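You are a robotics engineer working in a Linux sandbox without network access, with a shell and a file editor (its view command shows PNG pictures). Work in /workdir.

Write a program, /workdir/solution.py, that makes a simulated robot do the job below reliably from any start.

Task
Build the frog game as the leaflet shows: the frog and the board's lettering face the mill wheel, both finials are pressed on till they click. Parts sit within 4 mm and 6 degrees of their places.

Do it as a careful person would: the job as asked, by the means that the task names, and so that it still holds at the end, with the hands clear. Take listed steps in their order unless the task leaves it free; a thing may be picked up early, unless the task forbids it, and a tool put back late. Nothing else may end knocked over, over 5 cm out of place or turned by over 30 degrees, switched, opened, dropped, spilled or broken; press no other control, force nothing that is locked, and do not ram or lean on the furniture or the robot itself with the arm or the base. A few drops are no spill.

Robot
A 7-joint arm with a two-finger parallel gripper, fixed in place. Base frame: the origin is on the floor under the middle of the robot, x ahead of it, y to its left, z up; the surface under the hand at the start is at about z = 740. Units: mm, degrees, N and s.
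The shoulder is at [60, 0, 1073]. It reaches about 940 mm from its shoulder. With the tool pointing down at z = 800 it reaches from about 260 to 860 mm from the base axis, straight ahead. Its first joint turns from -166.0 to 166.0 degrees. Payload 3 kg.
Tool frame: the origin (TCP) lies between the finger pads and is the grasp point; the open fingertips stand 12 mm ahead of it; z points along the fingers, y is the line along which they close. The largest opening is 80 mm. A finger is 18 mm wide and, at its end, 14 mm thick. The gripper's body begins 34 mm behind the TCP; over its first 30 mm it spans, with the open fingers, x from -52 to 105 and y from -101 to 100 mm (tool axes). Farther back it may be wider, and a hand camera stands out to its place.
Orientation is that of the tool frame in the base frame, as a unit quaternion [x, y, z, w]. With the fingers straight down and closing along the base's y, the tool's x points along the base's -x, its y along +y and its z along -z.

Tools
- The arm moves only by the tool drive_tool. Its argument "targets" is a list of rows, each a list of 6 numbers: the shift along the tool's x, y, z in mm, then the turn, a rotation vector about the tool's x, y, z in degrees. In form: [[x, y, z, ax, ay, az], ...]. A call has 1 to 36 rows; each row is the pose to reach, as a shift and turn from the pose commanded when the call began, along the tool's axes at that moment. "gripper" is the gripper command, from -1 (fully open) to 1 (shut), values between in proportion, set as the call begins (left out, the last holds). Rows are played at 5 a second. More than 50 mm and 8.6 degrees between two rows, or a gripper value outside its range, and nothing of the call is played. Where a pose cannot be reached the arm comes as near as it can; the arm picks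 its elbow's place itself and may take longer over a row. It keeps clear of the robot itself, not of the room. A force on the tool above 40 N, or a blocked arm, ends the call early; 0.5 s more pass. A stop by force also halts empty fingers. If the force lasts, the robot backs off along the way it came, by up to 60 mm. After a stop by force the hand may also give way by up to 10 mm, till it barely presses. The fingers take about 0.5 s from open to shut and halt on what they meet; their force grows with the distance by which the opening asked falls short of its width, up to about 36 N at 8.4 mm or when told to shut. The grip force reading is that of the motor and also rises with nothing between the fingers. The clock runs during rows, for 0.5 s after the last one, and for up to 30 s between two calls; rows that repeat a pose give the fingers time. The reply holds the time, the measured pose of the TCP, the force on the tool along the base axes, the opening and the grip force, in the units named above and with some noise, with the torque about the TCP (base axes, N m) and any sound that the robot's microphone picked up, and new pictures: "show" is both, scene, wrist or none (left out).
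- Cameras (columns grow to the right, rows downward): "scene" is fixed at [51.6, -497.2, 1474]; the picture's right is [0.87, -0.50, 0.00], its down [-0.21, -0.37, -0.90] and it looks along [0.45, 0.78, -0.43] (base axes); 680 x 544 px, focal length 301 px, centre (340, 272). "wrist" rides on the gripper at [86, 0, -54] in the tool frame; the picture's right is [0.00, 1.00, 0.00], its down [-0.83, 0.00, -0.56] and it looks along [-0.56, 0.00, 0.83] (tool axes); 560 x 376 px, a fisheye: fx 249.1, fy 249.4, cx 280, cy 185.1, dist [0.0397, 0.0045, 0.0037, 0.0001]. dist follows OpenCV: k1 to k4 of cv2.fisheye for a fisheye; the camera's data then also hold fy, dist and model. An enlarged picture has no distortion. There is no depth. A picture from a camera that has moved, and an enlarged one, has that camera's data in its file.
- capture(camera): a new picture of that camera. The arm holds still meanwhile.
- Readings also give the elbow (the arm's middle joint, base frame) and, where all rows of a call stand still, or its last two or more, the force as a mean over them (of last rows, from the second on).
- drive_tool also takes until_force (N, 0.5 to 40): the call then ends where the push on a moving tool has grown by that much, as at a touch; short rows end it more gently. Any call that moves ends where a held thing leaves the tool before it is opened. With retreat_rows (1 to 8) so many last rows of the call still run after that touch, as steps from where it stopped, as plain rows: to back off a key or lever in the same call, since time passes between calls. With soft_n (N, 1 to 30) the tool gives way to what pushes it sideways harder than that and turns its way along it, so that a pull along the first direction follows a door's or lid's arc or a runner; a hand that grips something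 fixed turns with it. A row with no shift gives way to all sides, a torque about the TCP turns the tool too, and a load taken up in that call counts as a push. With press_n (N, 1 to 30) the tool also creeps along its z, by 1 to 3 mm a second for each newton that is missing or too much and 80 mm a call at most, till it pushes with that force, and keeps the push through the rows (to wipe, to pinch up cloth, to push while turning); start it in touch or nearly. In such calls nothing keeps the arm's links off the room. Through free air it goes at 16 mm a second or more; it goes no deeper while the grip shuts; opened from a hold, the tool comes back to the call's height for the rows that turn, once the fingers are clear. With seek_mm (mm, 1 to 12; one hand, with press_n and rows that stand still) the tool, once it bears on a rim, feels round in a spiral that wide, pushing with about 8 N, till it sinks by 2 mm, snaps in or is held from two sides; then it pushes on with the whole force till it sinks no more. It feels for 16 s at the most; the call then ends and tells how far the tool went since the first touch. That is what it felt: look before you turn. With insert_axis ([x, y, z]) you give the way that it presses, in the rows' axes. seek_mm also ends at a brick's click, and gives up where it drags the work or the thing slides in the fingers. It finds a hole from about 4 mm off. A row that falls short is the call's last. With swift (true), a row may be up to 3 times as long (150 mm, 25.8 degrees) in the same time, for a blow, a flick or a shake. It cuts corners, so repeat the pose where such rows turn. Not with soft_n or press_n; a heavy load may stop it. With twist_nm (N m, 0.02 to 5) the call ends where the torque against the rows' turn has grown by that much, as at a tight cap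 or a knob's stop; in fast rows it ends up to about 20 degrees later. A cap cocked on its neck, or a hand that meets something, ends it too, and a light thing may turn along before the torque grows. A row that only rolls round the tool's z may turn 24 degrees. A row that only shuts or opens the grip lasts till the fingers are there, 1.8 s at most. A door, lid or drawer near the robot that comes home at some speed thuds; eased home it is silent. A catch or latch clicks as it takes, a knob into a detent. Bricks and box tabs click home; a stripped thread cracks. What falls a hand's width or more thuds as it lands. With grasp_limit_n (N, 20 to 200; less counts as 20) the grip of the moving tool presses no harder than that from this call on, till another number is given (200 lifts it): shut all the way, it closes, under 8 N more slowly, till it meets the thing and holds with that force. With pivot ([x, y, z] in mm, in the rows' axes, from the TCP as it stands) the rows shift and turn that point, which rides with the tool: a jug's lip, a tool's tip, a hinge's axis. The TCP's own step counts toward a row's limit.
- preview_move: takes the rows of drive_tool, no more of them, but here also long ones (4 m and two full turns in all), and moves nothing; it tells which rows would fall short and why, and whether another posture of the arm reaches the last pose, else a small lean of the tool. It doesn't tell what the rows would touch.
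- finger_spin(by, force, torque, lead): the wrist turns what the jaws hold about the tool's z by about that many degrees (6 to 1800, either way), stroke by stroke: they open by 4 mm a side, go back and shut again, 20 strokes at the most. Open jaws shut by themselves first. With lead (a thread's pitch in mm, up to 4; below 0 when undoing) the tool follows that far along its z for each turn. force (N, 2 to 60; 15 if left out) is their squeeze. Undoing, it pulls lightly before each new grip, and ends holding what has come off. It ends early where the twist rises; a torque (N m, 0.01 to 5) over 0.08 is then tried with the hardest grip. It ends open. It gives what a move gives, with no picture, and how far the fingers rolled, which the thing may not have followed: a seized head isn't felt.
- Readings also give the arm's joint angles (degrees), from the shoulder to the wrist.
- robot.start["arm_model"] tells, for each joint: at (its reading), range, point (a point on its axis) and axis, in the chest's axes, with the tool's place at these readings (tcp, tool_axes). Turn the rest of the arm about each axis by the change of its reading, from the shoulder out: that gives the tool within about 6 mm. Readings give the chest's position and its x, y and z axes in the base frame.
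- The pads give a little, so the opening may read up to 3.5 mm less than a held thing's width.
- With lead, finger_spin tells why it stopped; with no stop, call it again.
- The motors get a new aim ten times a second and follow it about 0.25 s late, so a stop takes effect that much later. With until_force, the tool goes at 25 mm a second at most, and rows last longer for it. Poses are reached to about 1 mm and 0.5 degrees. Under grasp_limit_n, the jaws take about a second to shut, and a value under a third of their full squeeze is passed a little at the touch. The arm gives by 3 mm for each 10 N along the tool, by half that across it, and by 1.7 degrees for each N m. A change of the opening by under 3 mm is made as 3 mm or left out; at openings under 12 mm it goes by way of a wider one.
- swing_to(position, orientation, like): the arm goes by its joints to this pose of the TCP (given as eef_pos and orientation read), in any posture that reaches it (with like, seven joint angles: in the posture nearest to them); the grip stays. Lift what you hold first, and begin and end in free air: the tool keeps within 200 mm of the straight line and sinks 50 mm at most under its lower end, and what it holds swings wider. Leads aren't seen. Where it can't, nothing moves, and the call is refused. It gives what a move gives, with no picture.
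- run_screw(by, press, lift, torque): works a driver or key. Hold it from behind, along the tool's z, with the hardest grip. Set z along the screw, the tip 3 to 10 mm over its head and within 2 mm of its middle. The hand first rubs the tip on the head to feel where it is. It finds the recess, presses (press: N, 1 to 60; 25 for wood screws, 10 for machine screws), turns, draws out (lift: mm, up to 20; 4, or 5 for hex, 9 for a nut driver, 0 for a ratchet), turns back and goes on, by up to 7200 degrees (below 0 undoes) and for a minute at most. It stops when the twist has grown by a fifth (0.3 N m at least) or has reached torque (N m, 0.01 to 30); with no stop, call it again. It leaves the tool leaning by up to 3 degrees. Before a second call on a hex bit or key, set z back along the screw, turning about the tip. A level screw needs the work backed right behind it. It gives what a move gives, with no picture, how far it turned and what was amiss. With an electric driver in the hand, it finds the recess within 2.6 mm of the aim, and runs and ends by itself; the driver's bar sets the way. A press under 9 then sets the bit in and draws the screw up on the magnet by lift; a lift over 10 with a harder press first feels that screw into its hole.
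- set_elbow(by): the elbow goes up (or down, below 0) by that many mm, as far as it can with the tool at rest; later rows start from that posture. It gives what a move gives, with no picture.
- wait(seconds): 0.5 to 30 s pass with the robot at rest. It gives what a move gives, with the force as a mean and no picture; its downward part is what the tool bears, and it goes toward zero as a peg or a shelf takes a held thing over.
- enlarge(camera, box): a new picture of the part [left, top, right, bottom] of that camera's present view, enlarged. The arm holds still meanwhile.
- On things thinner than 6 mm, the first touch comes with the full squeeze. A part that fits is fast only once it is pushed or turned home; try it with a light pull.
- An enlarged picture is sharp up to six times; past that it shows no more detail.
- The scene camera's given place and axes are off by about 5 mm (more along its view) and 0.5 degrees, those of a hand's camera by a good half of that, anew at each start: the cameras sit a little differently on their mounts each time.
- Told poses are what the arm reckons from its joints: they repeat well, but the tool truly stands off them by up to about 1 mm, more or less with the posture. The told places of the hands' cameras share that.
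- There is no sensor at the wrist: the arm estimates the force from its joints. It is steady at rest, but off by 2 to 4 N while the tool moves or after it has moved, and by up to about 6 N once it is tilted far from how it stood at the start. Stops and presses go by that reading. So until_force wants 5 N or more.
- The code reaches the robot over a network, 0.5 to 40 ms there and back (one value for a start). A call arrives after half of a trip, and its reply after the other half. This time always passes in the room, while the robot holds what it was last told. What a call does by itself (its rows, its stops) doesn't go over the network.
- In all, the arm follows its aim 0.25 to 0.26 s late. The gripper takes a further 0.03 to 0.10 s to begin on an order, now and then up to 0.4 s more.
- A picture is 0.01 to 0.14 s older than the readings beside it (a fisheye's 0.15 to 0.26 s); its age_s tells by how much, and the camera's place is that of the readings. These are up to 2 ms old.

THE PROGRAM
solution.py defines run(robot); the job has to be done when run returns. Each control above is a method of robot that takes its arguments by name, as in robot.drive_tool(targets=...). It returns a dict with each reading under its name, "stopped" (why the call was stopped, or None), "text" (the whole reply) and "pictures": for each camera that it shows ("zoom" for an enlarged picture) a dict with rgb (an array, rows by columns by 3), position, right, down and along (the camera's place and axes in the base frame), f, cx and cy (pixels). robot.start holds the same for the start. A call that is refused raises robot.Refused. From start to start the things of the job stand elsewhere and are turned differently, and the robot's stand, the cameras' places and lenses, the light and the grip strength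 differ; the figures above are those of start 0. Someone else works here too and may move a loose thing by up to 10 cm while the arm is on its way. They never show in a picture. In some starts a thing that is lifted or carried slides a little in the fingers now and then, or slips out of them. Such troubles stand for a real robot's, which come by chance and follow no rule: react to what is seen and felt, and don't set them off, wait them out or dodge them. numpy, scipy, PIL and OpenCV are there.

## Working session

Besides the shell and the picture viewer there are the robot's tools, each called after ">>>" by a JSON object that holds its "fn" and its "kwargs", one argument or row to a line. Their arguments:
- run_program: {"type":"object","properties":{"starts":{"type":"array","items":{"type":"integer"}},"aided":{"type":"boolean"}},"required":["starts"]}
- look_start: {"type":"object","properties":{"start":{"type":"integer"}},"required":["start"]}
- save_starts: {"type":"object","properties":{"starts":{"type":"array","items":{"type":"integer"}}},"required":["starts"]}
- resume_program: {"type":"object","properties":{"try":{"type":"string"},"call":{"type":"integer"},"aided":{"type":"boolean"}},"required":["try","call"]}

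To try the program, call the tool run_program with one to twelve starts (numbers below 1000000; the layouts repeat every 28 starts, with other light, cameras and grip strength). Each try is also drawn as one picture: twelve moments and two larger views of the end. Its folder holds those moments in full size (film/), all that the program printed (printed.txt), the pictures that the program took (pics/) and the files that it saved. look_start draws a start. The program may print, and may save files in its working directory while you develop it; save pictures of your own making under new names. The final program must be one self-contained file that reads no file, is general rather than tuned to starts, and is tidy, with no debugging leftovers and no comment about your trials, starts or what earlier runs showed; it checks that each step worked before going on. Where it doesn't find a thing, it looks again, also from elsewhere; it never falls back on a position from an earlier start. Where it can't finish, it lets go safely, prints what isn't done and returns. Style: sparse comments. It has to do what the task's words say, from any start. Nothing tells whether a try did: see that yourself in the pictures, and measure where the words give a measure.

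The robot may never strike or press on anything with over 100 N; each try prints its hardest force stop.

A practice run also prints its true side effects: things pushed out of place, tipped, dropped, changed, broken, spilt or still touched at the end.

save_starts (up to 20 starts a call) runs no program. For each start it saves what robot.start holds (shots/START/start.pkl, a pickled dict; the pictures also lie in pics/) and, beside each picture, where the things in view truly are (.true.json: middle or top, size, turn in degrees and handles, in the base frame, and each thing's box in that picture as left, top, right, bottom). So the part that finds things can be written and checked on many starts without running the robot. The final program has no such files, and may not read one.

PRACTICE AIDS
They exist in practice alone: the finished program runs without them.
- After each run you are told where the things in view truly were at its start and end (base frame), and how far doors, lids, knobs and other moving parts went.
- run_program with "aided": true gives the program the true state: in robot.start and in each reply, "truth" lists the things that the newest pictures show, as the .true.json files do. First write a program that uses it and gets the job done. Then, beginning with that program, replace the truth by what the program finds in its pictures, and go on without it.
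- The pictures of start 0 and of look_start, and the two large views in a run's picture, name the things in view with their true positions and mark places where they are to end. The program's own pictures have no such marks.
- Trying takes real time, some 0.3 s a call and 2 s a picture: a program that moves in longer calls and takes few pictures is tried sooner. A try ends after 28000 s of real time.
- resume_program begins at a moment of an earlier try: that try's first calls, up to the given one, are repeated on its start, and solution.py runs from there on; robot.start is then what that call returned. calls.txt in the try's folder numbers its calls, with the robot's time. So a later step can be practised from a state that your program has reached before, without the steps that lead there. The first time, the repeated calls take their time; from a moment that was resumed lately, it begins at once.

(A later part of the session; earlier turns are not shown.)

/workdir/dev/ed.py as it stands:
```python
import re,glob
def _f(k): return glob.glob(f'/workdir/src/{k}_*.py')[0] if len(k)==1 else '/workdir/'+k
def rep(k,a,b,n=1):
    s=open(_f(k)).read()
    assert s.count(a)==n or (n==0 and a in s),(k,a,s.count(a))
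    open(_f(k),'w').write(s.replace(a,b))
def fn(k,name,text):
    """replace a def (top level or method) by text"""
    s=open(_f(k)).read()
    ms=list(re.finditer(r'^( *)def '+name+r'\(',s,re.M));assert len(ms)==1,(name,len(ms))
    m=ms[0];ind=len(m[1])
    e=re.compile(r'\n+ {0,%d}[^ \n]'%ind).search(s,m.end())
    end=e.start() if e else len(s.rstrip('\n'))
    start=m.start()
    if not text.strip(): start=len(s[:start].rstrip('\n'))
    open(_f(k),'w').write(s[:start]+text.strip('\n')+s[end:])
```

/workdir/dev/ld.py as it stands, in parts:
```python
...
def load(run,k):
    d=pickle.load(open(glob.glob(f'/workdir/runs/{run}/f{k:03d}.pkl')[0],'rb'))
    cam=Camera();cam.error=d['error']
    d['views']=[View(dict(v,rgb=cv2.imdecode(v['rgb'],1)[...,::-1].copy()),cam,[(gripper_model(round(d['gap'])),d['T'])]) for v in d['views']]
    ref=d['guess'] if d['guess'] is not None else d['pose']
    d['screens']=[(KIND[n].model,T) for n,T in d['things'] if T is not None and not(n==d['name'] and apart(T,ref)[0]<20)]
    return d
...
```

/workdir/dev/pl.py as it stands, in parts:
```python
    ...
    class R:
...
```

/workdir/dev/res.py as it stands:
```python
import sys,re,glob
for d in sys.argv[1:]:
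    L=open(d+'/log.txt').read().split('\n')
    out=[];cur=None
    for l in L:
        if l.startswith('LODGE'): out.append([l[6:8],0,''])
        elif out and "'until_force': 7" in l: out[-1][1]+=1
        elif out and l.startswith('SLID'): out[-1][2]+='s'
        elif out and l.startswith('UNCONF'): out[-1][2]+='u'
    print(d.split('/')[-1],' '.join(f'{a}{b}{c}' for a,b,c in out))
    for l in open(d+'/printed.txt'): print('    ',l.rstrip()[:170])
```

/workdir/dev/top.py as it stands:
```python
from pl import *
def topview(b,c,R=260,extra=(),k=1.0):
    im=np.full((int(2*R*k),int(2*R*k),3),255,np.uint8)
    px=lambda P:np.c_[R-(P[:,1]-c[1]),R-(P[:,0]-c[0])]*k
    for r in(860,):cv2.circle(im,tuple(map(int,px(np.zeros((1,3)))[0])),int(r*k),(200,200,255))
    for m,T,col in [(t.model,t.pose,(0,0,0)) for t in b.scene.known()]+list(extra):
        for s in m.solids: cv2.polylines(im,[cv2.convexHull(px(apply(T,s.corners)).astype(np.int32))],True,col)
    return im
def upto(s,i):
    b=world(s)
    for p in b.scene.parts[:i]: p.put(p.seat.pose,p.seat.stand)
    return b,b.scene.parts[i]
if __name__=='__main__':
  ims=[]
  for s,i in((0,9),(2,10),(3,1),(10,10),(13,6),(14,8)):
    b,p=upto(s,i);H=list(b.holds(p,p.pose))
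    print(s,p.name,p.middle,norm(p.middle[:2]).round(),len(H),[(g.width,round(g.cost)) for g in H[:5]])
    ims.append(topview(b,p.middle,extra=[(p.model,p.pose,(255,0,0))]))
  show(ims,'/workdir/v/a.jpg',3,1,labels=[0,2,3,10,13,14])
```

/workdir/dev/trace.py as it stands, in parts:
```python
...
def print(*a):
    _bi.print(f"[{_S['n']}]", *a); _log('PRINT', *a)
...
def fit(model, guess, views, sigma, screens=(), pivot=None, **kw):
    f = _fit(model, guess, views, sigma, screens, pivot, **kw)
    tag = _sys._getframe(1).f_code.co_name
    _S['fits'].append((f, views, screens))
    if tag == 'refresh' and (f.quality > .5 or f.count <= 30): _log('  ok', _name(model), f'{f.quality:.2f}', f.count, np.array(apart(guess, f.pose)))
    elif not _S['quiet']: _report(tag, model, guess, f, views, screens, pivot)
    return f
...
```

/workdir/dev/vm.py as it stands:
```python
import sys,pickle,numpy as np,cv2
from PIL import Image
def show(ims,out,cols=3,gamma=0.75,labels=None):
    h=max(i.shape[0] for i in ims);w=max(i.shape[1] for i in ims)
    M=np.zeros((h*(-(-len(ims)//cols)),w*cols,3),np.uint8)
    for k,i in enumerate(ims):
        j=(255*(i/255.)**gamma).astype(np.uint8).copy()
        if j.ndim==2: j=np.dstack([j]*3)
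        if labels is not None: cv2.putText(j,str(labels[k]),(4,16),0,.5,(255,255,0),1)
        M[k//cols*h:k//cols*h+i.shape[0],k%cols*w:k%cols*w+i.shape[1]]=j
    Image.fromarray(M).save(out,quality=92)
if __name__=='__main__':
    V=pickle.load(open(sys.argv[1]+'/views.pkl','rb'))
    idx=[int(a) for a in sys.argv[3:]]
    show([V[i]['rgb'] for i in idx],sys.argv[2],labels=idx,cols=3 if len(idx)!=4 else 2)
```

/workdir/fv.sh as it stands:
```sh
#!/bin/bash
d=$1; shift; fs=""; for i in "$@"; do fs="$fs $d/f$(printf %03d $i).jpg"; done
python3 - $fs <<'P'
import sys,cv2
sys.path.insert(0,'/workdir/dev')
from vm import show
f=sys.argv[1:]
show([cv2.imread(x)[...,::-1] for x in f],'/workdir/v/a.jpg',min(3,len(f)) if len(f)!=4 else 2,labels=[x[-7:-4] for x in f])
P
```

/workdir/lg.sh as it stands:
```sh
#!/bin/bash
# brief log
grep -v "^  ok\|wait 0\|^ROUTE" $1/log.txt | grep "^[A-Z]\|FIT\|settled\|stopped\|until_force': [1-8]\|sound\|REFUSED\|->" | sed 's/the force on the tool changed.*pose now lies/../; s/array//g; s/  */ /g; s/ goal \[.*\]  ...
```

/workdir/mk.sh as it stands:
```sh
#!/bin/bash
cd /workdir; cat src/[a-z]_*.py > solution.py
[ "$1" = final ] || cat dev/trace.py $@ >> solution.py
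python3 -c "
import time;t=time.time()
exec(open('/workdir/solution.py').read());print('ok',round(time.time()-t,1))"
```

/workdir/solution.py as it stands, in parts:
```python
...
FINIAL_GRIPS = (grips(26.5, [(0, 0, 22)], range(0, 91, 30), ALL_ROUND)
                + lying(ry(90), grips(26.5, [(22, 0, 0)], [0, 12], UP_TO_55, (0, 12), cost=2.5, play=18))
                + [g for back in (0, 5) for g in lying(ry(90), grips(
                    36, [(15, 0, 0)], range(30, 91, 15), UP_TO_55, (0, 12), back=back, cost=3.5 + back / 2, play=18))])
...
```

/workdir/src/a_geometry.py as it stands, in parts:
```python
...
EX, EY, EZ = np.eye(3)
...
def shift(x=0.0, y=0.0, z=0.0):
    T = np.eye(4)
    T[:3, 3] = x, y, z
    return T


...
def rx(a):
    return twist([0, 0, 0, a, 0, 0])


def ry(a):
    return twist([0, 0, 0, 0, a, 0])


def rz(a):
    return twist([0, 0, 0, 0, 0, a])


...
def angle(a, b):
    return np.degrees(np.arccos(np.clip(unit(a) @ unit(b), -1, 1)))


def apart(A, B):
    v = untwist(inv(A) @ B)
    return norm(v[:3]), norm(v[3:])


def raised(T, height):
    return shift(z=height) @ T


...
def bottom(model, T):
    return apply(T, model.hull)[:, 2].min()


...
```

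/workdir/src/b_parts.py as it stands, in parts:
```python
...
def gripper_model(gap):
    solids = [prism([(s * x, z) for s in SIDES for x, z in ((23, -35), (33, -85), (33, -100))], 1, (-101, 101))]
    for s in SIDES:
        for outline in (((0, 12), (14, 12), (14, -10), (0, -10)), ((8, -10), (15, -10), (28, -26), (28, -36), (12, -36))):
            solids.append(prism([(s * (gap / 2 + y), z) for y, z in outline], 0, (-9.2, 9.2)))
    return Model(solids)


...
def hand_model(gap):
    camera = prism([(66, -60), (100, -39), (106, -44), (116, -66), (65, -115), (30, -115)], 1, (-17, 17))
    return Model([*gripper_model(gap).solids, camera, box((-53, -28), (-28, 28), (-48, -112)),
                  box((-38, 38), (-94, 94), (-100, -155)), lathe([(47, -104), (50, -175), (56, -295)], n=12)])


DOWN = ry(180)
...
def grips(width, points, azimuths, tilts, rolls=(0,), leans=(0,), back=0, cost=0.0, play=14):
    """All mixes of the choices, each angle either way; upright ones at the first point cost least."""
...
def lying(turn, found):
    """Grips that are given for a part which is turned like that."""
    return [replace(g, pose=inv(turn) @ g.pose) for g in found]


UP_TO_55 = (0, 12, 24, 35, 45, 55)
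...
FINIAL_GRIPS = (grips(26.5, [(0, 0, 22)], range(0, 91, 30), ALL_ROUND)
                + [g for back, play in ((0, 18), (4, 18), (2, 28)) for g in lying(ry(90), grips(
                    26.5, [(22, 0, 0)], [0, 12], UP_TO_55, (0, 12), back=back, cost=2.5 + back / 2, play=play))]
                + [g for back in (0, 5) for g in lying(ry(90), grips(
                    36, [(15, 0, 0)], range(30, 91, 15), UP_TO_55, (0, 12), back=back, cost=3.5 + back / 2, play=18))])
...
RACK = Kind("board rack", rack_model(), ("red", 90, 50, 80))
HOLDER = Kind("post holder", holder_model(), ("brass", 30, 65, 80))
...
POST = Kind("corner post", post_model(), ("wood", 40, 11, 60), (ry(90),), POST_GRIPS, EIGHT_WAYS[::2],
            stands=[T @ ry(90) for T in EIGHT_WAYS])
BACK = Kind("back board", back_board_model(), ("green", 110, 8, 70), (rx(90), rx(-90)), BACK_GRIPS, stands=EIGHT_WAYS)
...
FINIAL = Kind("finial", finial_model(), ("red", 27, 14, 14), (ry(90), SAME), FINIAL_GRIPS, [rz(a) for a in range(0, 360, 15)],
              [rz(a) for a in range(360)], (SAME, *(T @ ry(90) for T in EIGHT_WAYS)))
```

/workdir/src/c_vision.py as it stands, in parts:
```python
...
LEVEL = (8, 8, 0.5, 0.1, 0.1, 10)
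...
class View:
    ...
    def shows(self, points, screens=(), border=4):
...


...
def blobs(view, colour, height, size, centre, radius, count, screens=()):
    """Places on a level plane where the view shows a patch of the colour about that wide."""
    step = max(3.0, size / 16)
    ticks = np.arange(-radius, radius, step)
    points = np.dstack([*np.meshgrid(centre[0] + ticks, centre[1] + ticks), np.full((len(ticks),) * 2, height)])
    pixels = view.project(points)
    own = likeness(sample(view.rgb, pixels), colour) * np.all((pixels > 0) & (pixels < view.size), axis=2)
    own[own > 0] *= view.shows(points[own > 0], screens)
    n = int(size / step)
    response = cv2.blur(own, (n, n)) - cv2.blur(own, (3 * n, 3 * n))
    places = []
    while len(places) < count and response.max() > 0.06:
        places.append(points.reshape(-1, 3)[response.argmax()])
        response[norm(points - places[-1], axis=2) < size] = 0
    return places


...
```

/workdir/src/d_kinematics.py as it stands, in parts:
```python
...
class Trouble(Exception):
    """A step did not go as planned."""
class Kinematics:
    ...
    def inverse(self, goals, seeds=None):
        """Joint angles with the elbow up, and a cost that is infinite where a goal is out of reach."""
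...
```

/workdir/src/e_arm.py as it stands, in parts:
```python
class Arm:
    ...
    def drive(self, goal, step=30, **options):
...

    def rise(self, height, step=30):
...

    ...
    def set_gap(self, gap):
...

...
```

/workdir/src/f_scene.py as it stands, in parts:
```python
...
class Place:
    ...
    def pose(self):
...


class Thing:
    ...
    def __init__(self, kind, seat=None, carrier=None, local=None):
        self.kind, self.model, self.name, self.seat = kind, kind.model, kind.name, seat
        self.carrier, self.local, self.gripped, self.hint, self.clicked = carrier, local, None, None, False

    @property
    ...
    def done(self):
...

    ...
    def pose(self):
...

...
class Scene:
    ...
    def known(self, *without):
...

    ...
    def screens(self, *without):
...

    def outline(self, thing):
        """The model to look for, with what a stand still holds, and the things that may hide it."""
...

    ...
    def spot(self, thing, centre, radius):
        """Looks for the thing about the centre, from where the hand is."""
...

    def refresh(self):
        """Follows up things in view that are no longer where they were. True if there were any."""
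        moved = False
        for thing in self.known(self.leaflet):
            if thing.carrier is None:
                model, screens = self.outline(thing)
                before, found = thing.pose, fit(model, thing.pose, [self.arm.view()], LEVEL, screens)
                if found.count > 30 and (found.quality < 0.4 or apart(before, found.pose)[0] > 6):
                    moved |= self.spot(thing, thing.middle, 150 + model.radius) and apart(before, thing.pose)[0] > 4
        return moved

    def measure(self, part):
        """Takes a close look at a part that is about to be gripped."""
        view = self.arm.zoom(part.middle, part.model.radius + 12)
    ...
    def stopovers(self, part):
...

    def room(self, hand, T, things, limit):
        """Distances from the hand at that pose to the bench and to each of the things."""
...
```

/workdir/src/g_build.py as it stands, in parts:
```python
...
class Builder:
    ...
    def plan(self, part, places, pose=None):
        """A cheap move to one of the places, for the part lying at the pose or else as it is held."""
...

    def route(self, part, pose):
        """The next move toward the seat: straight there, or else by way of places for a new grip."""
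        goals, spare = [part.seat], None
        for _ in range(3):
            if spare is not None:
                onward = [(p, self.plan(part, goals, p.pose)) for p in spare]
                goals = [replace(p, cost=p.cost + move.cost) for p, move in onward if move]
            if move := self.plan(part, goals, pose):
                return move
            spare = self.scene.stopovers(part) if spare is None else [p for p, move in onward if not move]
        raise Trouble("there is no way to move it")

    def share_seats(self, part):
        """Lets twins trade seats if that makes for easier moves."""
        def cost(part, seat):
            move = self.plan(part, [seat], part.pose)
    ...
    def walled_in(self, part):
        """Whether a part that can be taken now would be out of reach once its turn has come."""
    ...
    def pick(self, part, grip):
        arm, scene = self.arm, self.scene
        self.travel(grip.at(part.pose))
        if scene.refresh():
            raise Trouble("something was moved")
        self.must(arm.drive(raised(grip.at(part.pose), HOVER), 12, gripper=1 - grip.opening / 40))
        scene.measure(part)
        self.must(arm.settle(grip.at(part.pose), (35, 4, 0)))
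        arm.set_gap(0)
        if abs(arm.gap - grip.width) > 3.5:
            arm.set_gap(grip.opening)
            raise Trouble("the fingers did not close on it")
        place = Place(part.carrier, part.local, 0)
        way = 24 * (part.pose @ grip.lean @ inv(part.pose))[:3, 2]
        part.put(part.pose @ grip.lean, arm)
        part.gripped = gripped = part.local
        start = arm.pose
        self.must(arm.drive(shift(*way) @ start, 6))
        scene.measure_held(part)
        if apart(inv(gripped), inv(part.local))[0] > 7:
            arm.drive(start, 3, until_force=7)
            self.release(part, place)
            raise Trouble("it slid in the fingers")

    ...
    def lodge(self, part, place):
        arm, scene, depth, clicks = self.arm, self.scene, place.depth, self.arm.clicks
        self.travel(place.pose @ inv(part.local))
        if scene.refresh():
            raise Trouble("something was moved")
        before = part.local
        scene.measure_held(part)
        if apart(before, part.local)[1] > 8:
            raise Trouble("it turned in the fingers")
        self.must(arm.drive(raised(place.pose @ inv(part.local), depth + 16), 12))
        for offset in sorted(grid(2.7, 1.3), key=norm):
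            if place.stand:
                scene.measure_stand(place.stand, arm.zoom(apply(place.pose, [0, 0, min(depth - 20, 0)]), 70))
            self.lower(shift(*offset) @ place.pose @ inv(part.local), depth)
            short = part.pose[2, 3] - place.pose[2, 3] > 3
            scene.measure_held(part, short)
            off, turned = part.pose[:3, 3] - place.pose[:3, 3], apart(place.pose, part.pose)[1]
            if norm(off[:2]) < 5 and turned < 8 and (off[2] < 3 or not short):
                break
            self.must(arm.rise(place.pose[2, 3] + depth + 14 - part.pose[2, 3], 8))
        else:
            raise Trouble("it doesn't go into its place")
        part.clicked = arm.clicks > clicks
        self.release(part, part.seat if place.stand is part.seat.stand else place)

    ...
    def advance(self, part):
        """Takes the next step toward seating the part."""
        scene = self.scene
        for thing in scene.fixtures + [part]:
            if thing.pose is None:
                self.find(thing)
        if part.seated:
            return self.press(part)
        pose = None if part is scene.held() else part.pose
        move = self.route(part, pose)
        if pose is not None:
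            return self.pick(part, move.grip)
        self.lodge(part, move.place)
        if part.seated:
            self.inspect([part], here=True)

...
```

```bash
cd /workdir/dev && cat > t2.py <<'E'
from top import *
b,_=upto(0,0);p=b.scene.parts[9];pose=p.pose
rng=np.random.default_rng(0)
N=40000
X=np.c_[rng.uniform(-90,90,N),rng.uniform(-40,40,N),rng.uniform(-20,20,N),rng.uniform(0,8,N),rng.uniform(42,56,N),rng.uniform(-5,5,N),rng.uniform(12,24,N)]
Ts=[pose@inv(ry(90))@shift(c,0,0)@rz(a)@ry(t)@rx(r)@shift(x=x,z=k)@DOWN@rz(180*(i%2)) for i,(a,t,r,k,o,x,c) in enumerate(X)]
q,c=b.kinematics.inverse(Ts)
names=['bench']+[t.name for t in b.scene.known()];R=[]
S=b.scene.screens()
for x,T,cc,qq in zip(X,Ts,c,q):
    if np.isfinite(cc):
        up=max(0,742-bottom(gripper_model(round(x[4])),T));T=raised(T,up)
        if up+x[3]>9: continue
        r=b.scene.room(hand_model(round(x[4])),T,S,12)
        if r.min()>-3:
            r=np.min([b.scene.room(hand_model(round(x[4])),raised(T,h),S,12) for h in(0,15,40,90,160)],0)
            R.append((r[1:].min().round(1),names[1+r[1:].argmin()],x.round(),round(up,1),round(cc,1),qq.round()))
for r in sorted(R,key=lambda r:-r[0])[:14]: print(*r)
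E
time python3 t2.py; ls ../shots/0/pics; python3 -c "
import json,glob
for f in glob.glob('/workdir/shots/0/pics/*.true.json'):
    j=json.load(open(f))
    for t in (j if isinstance(j,list) else j['things']):
        if t['name'] in('finial','game table'): print(t)
"
```

```text
-1.9 game table [-87.  11. -11.   2.  49.  -1.  21.] 6.9 0.5 [ 44.  78.   1.  40.  16.  57. -28.]
000_scene.json
000_scene.png
000_scene.true.json
000_wrist.json
000_wrist.png
000_wrist.true.json
{'name': 'game table', 'centre': [421.0, 500.0, 791.0], 'size': [300.0, 220.0, 102.0], 'yaw': -126.0, 'tilt': 0, 'foot_top_z': [740.0, 842.0], 'box': [315, -81, 535, 172]}
{'name': 'finial', 'centre': [614.0, 595.0, 754.0], 'size': [28.0, 28.0, 34.0], 'yaw': -30.0, 'tilt': 90, 'foot_top_z': [740.0, 768.0], 'box': [440, 160, 458, 171]}
{'name': 'finial', 'centre': [493.0, 233.0, 754.0], 'size': [28.0, 28.0, 34.0], 'yaw': -175.0, 'tilt': 90, 'foot_top_z': [740.0, 768.0], 'box': [266, 83, 285, 107]}
{'name': 'game table', 'centre': [421.0, 500.0, 791.0], 'size': [300.0, 220.0, 102.0], 'yaw': -126.0, 'tilt': 0, 'foot_top_z': [740.0, 842.0], 'box': [257, 288, 328, 346]}
{'name': 'finial', 'centre': [614.0, 595.0, 754.0], 'size': [28.0, 28.0, 34.0], 'yaw': -30.0, 'tilt': 90, 'foot_top_z': [740.0, 768.0]}
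{'name': 'finial', 'centre': [493.0, 233.0, 754.0], 'size': [28.0, 28.0, 34.0], 'yaw': -175.0, 'tilt': 90, 'foot_top_z': [740.0, 768.0], 'box': [340, 344, 351, 354]}
real	0m20.496s
user	0m20.485s
sys	0m0.180s
```

```bash
cd /workdir && cat > /tmp/e.py <<'E'
import sys;sys.path.insert(0,'/workdir/dev')
from ed import *
rep('b','''                + [g for back, play in ((0, 18), (4, 18), (2, 28)) for g in lying(ry(90), grips(
                    26.5, [(22, 0, 0)], [0, 12], UP_TO_55, (0, 12), back=back, cost=2.5 + back / 2, play=play))]
''','''                + lying(ry(90), grips(26.5, [(22, 0, 0)], [0, 12], UP_TO_55, (0, 12), cost=2.5, play=18))
''')
rep('f','''        self.carrier, self.local, self.gripped, self.hint, self.clicked = carrier, local, None, None, False
''','''        self.carrier, self.local, self.gripped, self.hint = carrier, local, None, None
        self.clicked = self.detour = False
''')
fn('g','route','''
    def route(self, part, pose):
        """The next move toward the seat: straight there, or else by way of places for a new grip."""
        direct = self.plan(part, [part.seat], pose)
        if direct and not part.detour:
            return direct
        goals, spare = [part.seat], self.scene.stopovers(part)
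        for _ in range(2):
            onward = [(p, self.plan(part, goals, p.pose)) for p in spare]
            goals = [replace(p, cost=p.cost + move.cost) for p, move in onward if move]
            spare = [p for p, move in onward if not move]
            if move := self.plan(part, goals, pose):
                return move
        return direct
''')
rep('g','''        arm.set_gap(0)
        if abs(arm.gap - grip.width) > 3.5:
''','''        if grip.by_tips:
            arm.drive(raised(arm.pose, -6), 1, until_force=6)
            arm.rise(0.8)
        arm.set_gap(0)
        if abs(arm.gap - grip.width) > 3.5:
''')
rep('g','''            raise Trouble("it doesn't go into its place")
        part.clicked = arm.clicks > clicks
''','''            part.detour = not part.detour
            raise Trouble("it doesn't go into its place")
        part.clicked, part.detour = arm.clicks > clicks, False
''')
rep('g','''        move = self.route(part, pose)
''','''        move = self.route(part, pose)
        if move is None:
            raise Trouble("there is no way to move it")
''')
fn('g','install','''
    def persist(self, name, step, done):
        """Repeats a step till its aim is met, unless it goes wrong too often."""
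        troubles = 0
        for _ in range(20):
            if done() or troubles > 5:
                break
            try:
                step()
            except Trouble as trouble:
                print(f"{name}: {trouble}")
                troubles += 1
        return done()

    def install(self, part):
        scene = self.scene
        for finial in scene.known() if part.kind in (POST, BACK) else ():
            if finial.kind is FINIAL and not finial.seated and self.walled_in(finial):
                finial.detour = True
                self.persist(finial.name, lambda: self.advance(finial), lambda: not finial.detour)
        if part.pose is not None and not part.seated:
            self.share_seats(part)
        self.persist(part.name, lambda: self.advance(part), lambda: part.done)
''')
E
python3 /tmp/e.py && ./mk.sh
```

```text
[0] ok 0.9
```

>>> {"fn": "run_program", "kwargs": {
  "starts": [30,33,41],
  "aided": true
}}

```text
start 30: the program ran to its end; ended at 650 s after 491 calls; force stops 0; side effects: none; picture: runs/015_start30/film.png
truly, at the start (base frame, mm): game table middle [308.0, 540.0, 791.0], turned -37.0 degrees; corner post middle [617.0, 466.0, 808.0], turned -43.0 degrees; hoop middle [586.0, 420.0, 779.0], turned -43.0 degrees; corner post middle [660.0, 425.0, 808.0], turned -43.0 degrees; hoop middle [652.0, 358.0, 779.0], turned -43.0 degrees; back board middle [153.0, 830.0, 807.0], turned 33.0 degrees; side board middle [181.0, 786.0, 794.0], turned -57.0 degrees; side board middle [209.0, 742.0, 794.0], turned -57.0 degrees; frog middle [459.0, 324.0, 777.0], turned 121.0 degrees; mill wheel middle [586.0, 130.0, 754.0], turned 139.0 degrees; finial middle [626.0, 179.0, 754.0], turned -114.0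 degrees; finial middle [477.0, 663.0, 754.0], turned 110.0 degrees
truly, at the end (base frame, mm): game table middle [308.0, 540.0, 791.0], turned -37.0 degrees; corner post middle [259.0, 694.0, 853.0], turned -127.0 degrees; hoop middle [211.0, 546.0, 823.0], turned 143.0 degrees; corner post middle [469.0, 533.0, 853.0], turned 52.0 degrees; hoop middle [339.0, 449.0, 823.0], turned -38.0 degrees; back board middle [365.0, 613.0, 869.0], turned -37.0 degrees; side board middle [412.0, 459.0, 856.0], turned -37.0 degrees; side board middle [203.0, 621.0, 856.0], turned -37.0 degrees; frog middle [332.0, 571.0, 847.0], turned -37.0 degrees; mill wheel middle [275.0, 498.0, 833.0], turned -38.0 degrees; finial middle [259.0, 694.0, 923.0], turned -79.0 degrees; finial middle [469.0, 533.0, 923.0], turned -52.0 degrees; board rack middle [181.0, 786.0, 753.0], turned -57.0 degrees; leaflet middle [569.0, 788.0, 873.0], turned -50.0 degrees
[136] hoop: something was moved
[154] hoop: something was moved
[243] corner post: something was moved
[442] finial: something was moved
[491] []
[491] end 649s real 820s cpu 115s

start 33: the program ran to its end; ended at 588 s after 466 calls; force stops 0; side effects: none; picture: runs/015_start33/film.png
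truly, at the start (base frame, mm): game table middle [297.0, 532.0, 791.0], turned 44.0 degrees; corner post middle [599.0, 424.0, 808.0], turned -48.0 degrees; hoop middle [565.0, 379.0, 779.0], turned -48.0 degrees; corner post middle [639.0, 379.0, 808.0], turned -48.0 degrees; hoop middle [625.0, 312.0, 779.0], turned -48.0 degrees; back board middle [132.0, 762.0, 807.0], turned 24.0 degrees; side board middle [153.0, 715.0, 794.0], turned -66.0 degrees; side board middle [174.0, 667.0, 794.0], turned -66.0 degrees; frog middle [519.0, 481.0, 777.0], turned 72.0 degrees; mill wheel middle [555.0, 68.0, 754.0], turned -87.0 degrees; finial middle [515.0, 166.0, 754.0], turned 154.0 degrees; finial middle [676.0, 237.0, 754.0], turned 165.0 degrees; board rack middle [153.0, 715.0, 753.0], turned -66.0 degrees; post holder middle [617.0, 366.0, 751.0], turned -48.0 degrees; leaflet middle [625.0, 667.0, 873.0], turned -35.0 degrees
truly, at the end (base frame, mm): game table middle [297.0, 532.0, 791.0], turned 44.0 degrees; corner post middle [138.0, 507.0, 853.0], turned -136.0 degrees; hoop middle [277.0, 438.0, 823.0], turned -136.0 degrees; corner post middle [328.0, 691.0, 853.0], turned -46.0 degrees; hoop middle [392.0, 549.0, 823.0], turned -137.0 degrees; back board middle [233.0, 598.0, 869.0], turned 44.0 degrees; side board middle [392.0, 624.0, 856.0], turned 44.0 degrees; side board middle [202.0, 441.0, 856.0], turned 44.0 degrees; frog middle [270.0, 561.0, 847.0], turned 44.0 degrees; mill wheel middle [334.0, 494.0, 833.0], turned -136.0 degrees; finial middle [328.0, 691.0, 923.0], turned -15.0 degrees; finial middle [138.0, 507.0, 923.0], turned -116.0 degrees; board rack middle [153.0, 715.0, 753.0], turned -66.0 degrees; leaflet middle [625.0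, 667.0, 873.0], turned -35.0 degrees
[354] finial: it is not where it was
[466] []
[466] end 587s real 746s cpu 85s

start 41: the program ran to its end; ended at 597 s after 469 calls; force stops 0; side effects: none; picture: runs/015_start41/film.png
truly, at the start (base frame, mm): game table middle [394.0, 624.0, 791.0], turned -49.0 degrees; corner post middle [621.0, 552.0, 808.0], turned -47.0 degrees; hoop middle [587.0, 508.0, 779.0], turned -47.0 degrees; corner post middle [662.0, 508.0, 808.0], turned -47.0 degrees; hoop middle [648.0, 442.0, 779.0], turned -47.0 degrees; back board middle [136.0, 847.0, 807.0], turned 29.0 degrees; side board middle [161.0, 802.0, 794.0], turned -61.0 degrees; side board middle [186.0, 756.0, 794.0], turned -61.0 degrees; frog middle [488.0, 416.0, 777.0], turned 104.0 degrees; mill wheel middle [528.0, 264.0, 754.0], turned 33.0 degrees; finial middle [589.0, 402.0, 754.0], turned 44.0 degrees; finial middle [304.0, 413.0, 754.0], turned 146.0 degrees
truly, at the end (base frame, mm): game table middle [394.0, 624.0, 791.0], turned -49.0 degrees; corner post middle [376.0, 784.0, 853.0], turned -138.0 degrees; hoop middle [301.0, 648.0, 823.0], turned -49.0 degrees; corner post middle [550.0, 586.0, 853.0], turned 41.0 degrees; hoop middle [406.0, 528.0, 823.0], turned -49.0 degrees; back board middle [463.0, 685.0, 869.0], turned -49.0 degrees; side board middle [481.0, 524.0, 856.0], turned -49.0 degrees; side board middle [307.0, 722.0, 856.0], turned -49.0 degrees; frog middle [423.0, 650.0, 847.0], turned -49.0 degrees; mill wheel middle [353.0, 589.0, 833.0], turned 132.0 degrees; finial middle [376.0, 784.0, 923.0], turned -91.0 degrees; finial middle [550.0, 586.0, 923.0], turned -48.0 degrees; leaflet middle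 [586.0, 822.0, 873.0], turned -41.0 degrees; post holder middle [640.0, 495.0, 751.0], turned -47.0 degrees; board rack middle [161.0, 801.0, 753.0], turned -61.0 degrees
[469] []
[469] end 596s real 763s cpu 93s
```

```bash
cd /workdir; python3 dev/res.py runs/015*; grep -n "refresh\|search" runs/015_start30/log.txt | cut -c1-170; echo; ./lg.sh runs/015_start33 | grep -B4 -A6 "not where"; ./lg.sh runs/015_start41 | grep -e "->"
```

```text
015_start30 fr1 mi1 ho1s ho0 ho1s fi1 co1 co1 ba1 si1 si1s fi1 fi0 fi1
     [136] hoop: something was moved
     [154] hoop: something was moved
     [243] corner post: something was moved
     [442] finial: something was moved
     [491] []
     [491] end 649s real 820s cpu 115s
015_start33 fr1 mi1 ho1s ho1 co1 co1 ba1 si1 si1 fi1s fi1
     [354] finial: it is not where it was
     [466] []
     [466] end 587s real 746s cpu 85s
015_start41 fr1 mi1s ho1 ho1ss co1 co1s ba1 ba1 si1 si1ss fi1 fi1
     [469] []
     [469] end 596s real 763s cpu 93s
5:  FIT1 search game table q=0.75/0.40 n=981 [313. 538. 792.] -38/0 d  tr [-4.6  2.2 -0.6] -37/0
23:  FIT7 search stand q=0.90/0.69 n=362 [181. 786. 803.] -57/0 d  tr 
25:  FIT8 search stand q=0.26/0.17 n=290 [190. 786. 806.] -156/0 d  tr 
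26:  FIT9 search stand q=0.41/0.18 n=388 [535. 170. 805.] 42/0 d  tr 
27:  FIT10 search stand q=0.36/0.13 n=487 [ 56. 782. 805.] 127/0 d  tr 
28:  FIT11 search stand q=0.36/0.17 n=238 [172. 846. 805.] 25/0 d  tr 
29:  FIT12 search stand q=0.30/0.17 n=104 [295. 526. 806.] 12/0 d  tr 
32:  FIT13 search stand q=0.34/0.15 n=332 [136. 826. 805.] 26/0 d  tr 
33:  FIT14 search stand q=0.35/0.15 n=567 [ 66. 752. 805.] 173/0 d  tr 
34:  FIT15 search stand q=0.23/0.17 n=178 [188. 831. 805.] -107/0 d  tr 
35:  FIT16 search stand q=0.32/0.14 n=367 [131. 828. 806.] 31/0 d  tr 
36:  FIT17 search stand q=0.33/0.17 n=210 [248. 590. 805.] -44/0 d  tr 
39:  FIT18 search stand q=0.30/0.13 n=307 [169. 849. 805.] 21/0 d  tr 
40:  FIT19 search stand q=0.31/0.14 n=388 [131. 831. 805.] 31/0 d  tr 
41:  FIT20 search stand q=0.37/0.17 n=407 [126. 829. 805.] 34/0 d  tr 
42:  FIT21 search stand q=0.31/0.14 n=391 [131. 831. 806.] 30/0 d  tr 
43:  FIT22 search stand q=0.34/0.16 n=138 [268. 494. 805.] -37/0 d  tr 
46:  FIT23 search stand q=0.34/0.13 n=606 [559. 207. 806.] -38/0 d  tr 
47:  FIT24 search stand q=0.85/0.50 n=822 [639. 409. 805.] -44/0 d  tr 
49:  FIT25 search leaflet q=0.97/0.70 n=120 [567. 787. 873.] -50/0 d  tr 
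51:  FIT26 search frog q=0.85/0.54 n=246 [459. 323. 777.] 121/0 d  tr [ 0.   0.6 -0.3] 121/0
53:  FIT27 search mill wheel q=0.94/0.58 n=160 [586. 129. 754.] -41/0 d  tr [ 0.3  1.5 -0.1] 139/0
55:  FIT28 search finial q=0.76/0.51 n=124 [625. 177. 754.] 25/90 d  tr [0.8 1.5 0. ] -114/90
57:  FIT29 search finial q=0.94/0.57 n=165 [477. 663. 754.] -70/90 d  tr [ 0.2 -0.1 -0. ] 110/90
219:  FIT49 search stand q=0.71/0.48 n=331 [167. 802. 803.] -58/0 d  tr 
253:  FIT53 refresh stand q=0.42/0.29 n=280 [177. 790. 803.] -59/0 d [  8.9 -12.9  -0.2  -0.    0.   -1.3] tr 
254:  FIT54 search stand q=0.85/0.54 n=281 [181. 784. 803.] -57/0 d  tr 
394:  FIT70 search finial q=0.86/0.57 n=143 [466. 240. 754.] 20/90 d  tr [-0.3  0.5  0. ] 109/90
475:  FIT81 refresh stand q=0.44/0.38 n=77 [181. 787. 790.] -57/0 d [-1.   1.1  0.  -0.  -0.   0.2] tr 
503:  FIT86 refresh post holder q=0.46/0.38 n=32 [640. 411. 751.] -43/0 d [ 0.4  1.2 -0.  -0.   0.   0.3] tr 
690:  FIT109 refresh board rack q=0.31/0.35 n=72 [180. 785. 752.] -56/0 d [-1.3 -0.4  0.   0.   0.   1.7] tr 
691:  FIT110 search board rack q=0.71/0.44 n=39 [ 72. 527. 753.] 42/0 d  tr 
692:  FIT111 search board rack q=0.74/0.58 n=62 [169. 790. 753.] 33/0 d  tr 

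 FIT100 search finial q=0.22/0.12 n=149 [455. 47. 754.] 21/90 d tr [ 59.9 118.6 0. ] 154/90
 FIT101 search finial q=0.37/0.17 n=94 [431. 67. 754.] 146/90 d tr [84.1 98.9 -0. ] 154/90
 FIT102 search finial q=0.23/0.12 n=148 [487. 27. 758.] -16/0 d tr [ 28. 139.3 -3.8] 154/90
 FIT103 measure finial q=0.00/0.02 n=126 [674. 237. 754.] 163/90 d [-0.8 0. 0. -0. -0. -0.4] tr [-78.1 -19.6 0. ] -5/90
PRINT finial: it is not where it was
FIND finial
 FIT104 search finial q=0.94/0.59 n=64 [596. 216. 754.] -96/90 d tr [0.5 1.2 0. ] -5/90
 -> (3.8, ([-3.1, -0. , 22. ]), ([ 0.82, 0. , -0.57]), ([-1., -0., -1.]), 40.5, 'corner post', ([138., 506., 906.])) 0.4s
PICK finial
 FIT105 measure finial q=0.94/0.58 n=125 [596. 217. 754.] 157/90 d [ 0.2 0.8 -0. 0. -0. -0.2] tr [0.3 0.4 0. ] -5/90
 settled [-0.77 -0.24 0.04] [-0.19 -0.33 0.1 ] q [ 10. 37. 8. 119. 70. 29. 47.]
 -> (2.1, ([ 0., 0., 45.]), ([-0., 0., -1.]), ([-0., -1., -0.]), 53.5, 'game table', ([424., 649., 809.])) 0.3s
 -> (0.0, ([ 0.5, -0.2, 45.1]), ([-0., -0., -1.]), ([ 0., -1., 0.]), 0.0, 'game table', ([424., 649., 809.])) 0.0s
 -> (0.9, ([ 0. , -0. , 16.5]), ([-0., 0., -1.]), ([ 1., -0., -0.]), 42.0, 'game table', ([353., 587., 831.])) 0.3s
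 -> (0.4, ([ 0.3, -0.7, 16.7]), ([-0.01, 0. , -1. ]), ([ 1., 0., -0.]), 0.0, 'game table', ([353., 587., 831.])) 0.0s
 -> (2.6, ([-0. , -1.9, 66. ]), ([-0. , 0.47, -0.88]), ([ 1., -0., -0.]), 27.1, 'game table', ([301., 648., 789.])) 0.3s
 -> (0.9, ([ 0.1, -2.7, 65.6]), ([ 0.01, 0.46, -0.89]), ([ 1., -0., 0.]), 0.0, 'game table', ([301., 648., 789.])) 0.0s
 -> (0.5, ([ 0.7, 0. , 66.4]), ([-0.17, 0. , -0.98]), ([ 1., -0., -0.]), 21.5, 'game table', ([407., 528., 789.])) 0.2s
 -> (0.0, ([ 0.5, 0.3, 67.1]), ([-0.18, 0.01, -0.98]), ([ 1., -0., -0.]), 0.0, 'game table', ([407., 528., 789.])) 0.0s
 -> (0.8, ([-0., 0., 97.]), ([-0.41, 0. , -0.91]), ([ 1., -0., -0.]), 36.0, 'game table', ([376., 784., 790.])) 0.2s
 -> (0.0, ([ 0.6, -0.2, 96.1]), ([-0.41, 0. , -0.91]), ([ 1., -0., -0.]), 0.0, 'game table', ([376., 784., 790.])) 0.0s
 -> (0.3, ([-0., 0., 97.]), ([-0., 0., -1.]), ([ 0., -1., -0.]), 36.0, 'game table', ([550., 585., 790.])) 0.2s
 -> (0.0, ([-0.7, -0.3, 97.3]), ([ 0. , 0.01, -1. ]), ([ 0., -1., -0.]), 0.0, 'game table', ([550., 585., 790.])) 0.0s
 -> (4.9, ([-50., 0., 94.]), ([ 0.41, -0. , -0.91]), ([ 1., -0., 0.]), 22.0, None, ([474., 304., 739.])) 5.5s
 -> (3.7, ([-50.4, 0.6, 94.3]), ([ 0.4 , 0. , -0.91]), ([1., 0., 0.]), 0.0, None, ([474., 304., 739.])) 4.9s
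 -> (0.7, ([ 0., 0., 99.]), ([-0.28, 0. , -0.96]), ([ 1., -0., -0.]), 22.0, 'game table', ([463., 685., 809.])) 0.2s
 -> (0.0, ([-0.3, 0.3, 99.4]), ([-0.27, -0. , -0.96]), ([ 1., 0., -0.]), 0.0, 'game table', ([463., 685., 809.])) 0.0s
 -> (0.6, ([-0., 12., 58.]), ([-0. , 0.14, -0.99]), ([ 0., -1., -0.]), 22.0, 'game table', ([307., 722., 809.])) 0.2s
 -> (0.0, ([-0.7, 12.9, 58.7]), ([ 0.01, 0.14, -0.99]), ([-0., -1., -0.]), 0.0, 'game table', ([307., 722., 809.])) 0.0s
 -> (0.6, ([-0., 12., 58.]), ([ 0. , 0.28, -0.96]), ([0., 1., 0.]), 22.0, 'game table', ([481., 524., 809.])) 0.3s
 -> (0.0, ([-0.4, 11.8, 58.3]), ([ 0. , 0.27, -0.96]), ([-0., 1., 0.]), 0.0, 'game table', ([481., 524., 809.])) 0.0s
 -> (4.8, ([-3.1, 0. , 22. ]), ([ 0.82, -0. , -0.57]), ([-1., 0., -1.]), 40.5, 'corner post', ([376., 784., 905.])) 0.6s
 -> (0.5, ([-4.5, 0.4, 22.2]), ([ 0.82, 0.02, -0.57]), ([-1., -0., -1.]), 0.0, 'corner post', ([376., 784., 905.])) 0.1s
 -> (4.3, ([-3., -0., 22.]), ([ 0.71, -0. , -0.71]), ([-1., 0., -1.]), 40.5, 'corner post', ([551., 585., 905.])) 0.5s
 -> (0.4, ([-4. , 0.1, 22.3]), ([ 0.7 , 0.01, -0.71]), ([-1., -0., -1.]), 0.0, 'corner post', ([551., 585., 905.])) 0.1s
```

```bash
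cd /workdir && ./fv.sh runs/015_start30 8 13 18 23 49 53; ./lg.sh runs/015_start30 | grep -A3 -B8 "FIT70 "
```

```text
 FIT67 measure_stand game table q=0.94/0.68 n=479 [308. 539. 791.] -37/0 d [ 0.2 -0.8 0.3 0. 0. 0. ] tr [-0.1 1.1 0. ] -37/0
 settled [-0.42 -0.9 21.17] [0.32 0.03 0.16] q [74. 40. 0. 83. -0. 57. 22.]
 #232 353s drive 19 {'until_force': 7} [259.9, 692.2, 888.2] F [-0.8, -0.4, 6.5] g 22.1 
 FIT68 measure_held corner post q=0.79/0.61 n=180 [259. 692. 854.] -128/0 d [ 0.1 -0.2 0.1 0.1 0.1 -0. ] tr [-0.5 0.6 0.3] -128/0
INSPECT
 FIT69 confirm corner post q=0.96/0.67 n=188 [260. 692. 854.] -38/0 d [ 0.2 0.2 0.7 -0.3 0.1 -0.2] tr [-0.5 0.5 -1.4] -128/0
 -> (0.3, ([-0., 0., 97.]), ([-0., -0., -1.]), ([ 1., -0., -0.]), 36.0, 'game table', ([469., 532., 791.])) 0.2s
PICK corner post
 FIT70 search finial q=0.86/0.57 n=143 [466. 240. 754.] 20/90 d tr [-0.3 0.5 0. ] 109/90
PRINT corner post: something was moved
 -> (0.3, ([-0., 0., 97.]), ([-0., -0., -1.]), ([ 1., -0., -0.]), 36.0, 'game table', ([469., 532., 791.])) 0.1s
PICK corner post
```

View /workdir/v/a.jpg

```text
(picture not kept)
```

```bash
cd /workdir && cat > /tmp/e.py <<'E'
import sys;sys.path.insert(0,'/workdir/dev')
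from ed import *
rep('c','''    own[own > 0] *= view.shows(points[own > 0], screens)
''','''    own[own > 0] *= view.shows(points[own > 0] + 0.3 * (points[own > 0] - view.pose[:3, 3]), screens)
''')
fn('f','refresh','''
    def refresh(self):
        """Follows up things under the hand that are no longer where they were. True if there were any."""
        moved, view = False, self.arm.view()
        for thing in self.known(self.leaflet):
            model, screens = self.outline(thing)
            empty = thing.kind in (RACK, HOLDER) and model is thing.model
            if thing.carrier is None and not empty and angle(view.pose[:3, 3] - thing.middle, EZ) < 55:
                before, found = thing.pose, fit(model, thing.pose, [view], LEVEL, screens)
                if found.count > 30 and (found.quality < 0.4 or apart(before, found.pose)[0] > 6):
                    moved |= self.spot(thing, thing.middle, 150 + model.radius) and apart(before, thing.pose)[0] > 4
        return moved
''')
rep('g','''        if scene.refresh():
            raise Trouble("something was moved")
''','''        if scene.refresh():
            return
''',3)
E
python3 /tmp/e.py && ./mk.sh
```

```text
[0] ok 1.1
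```

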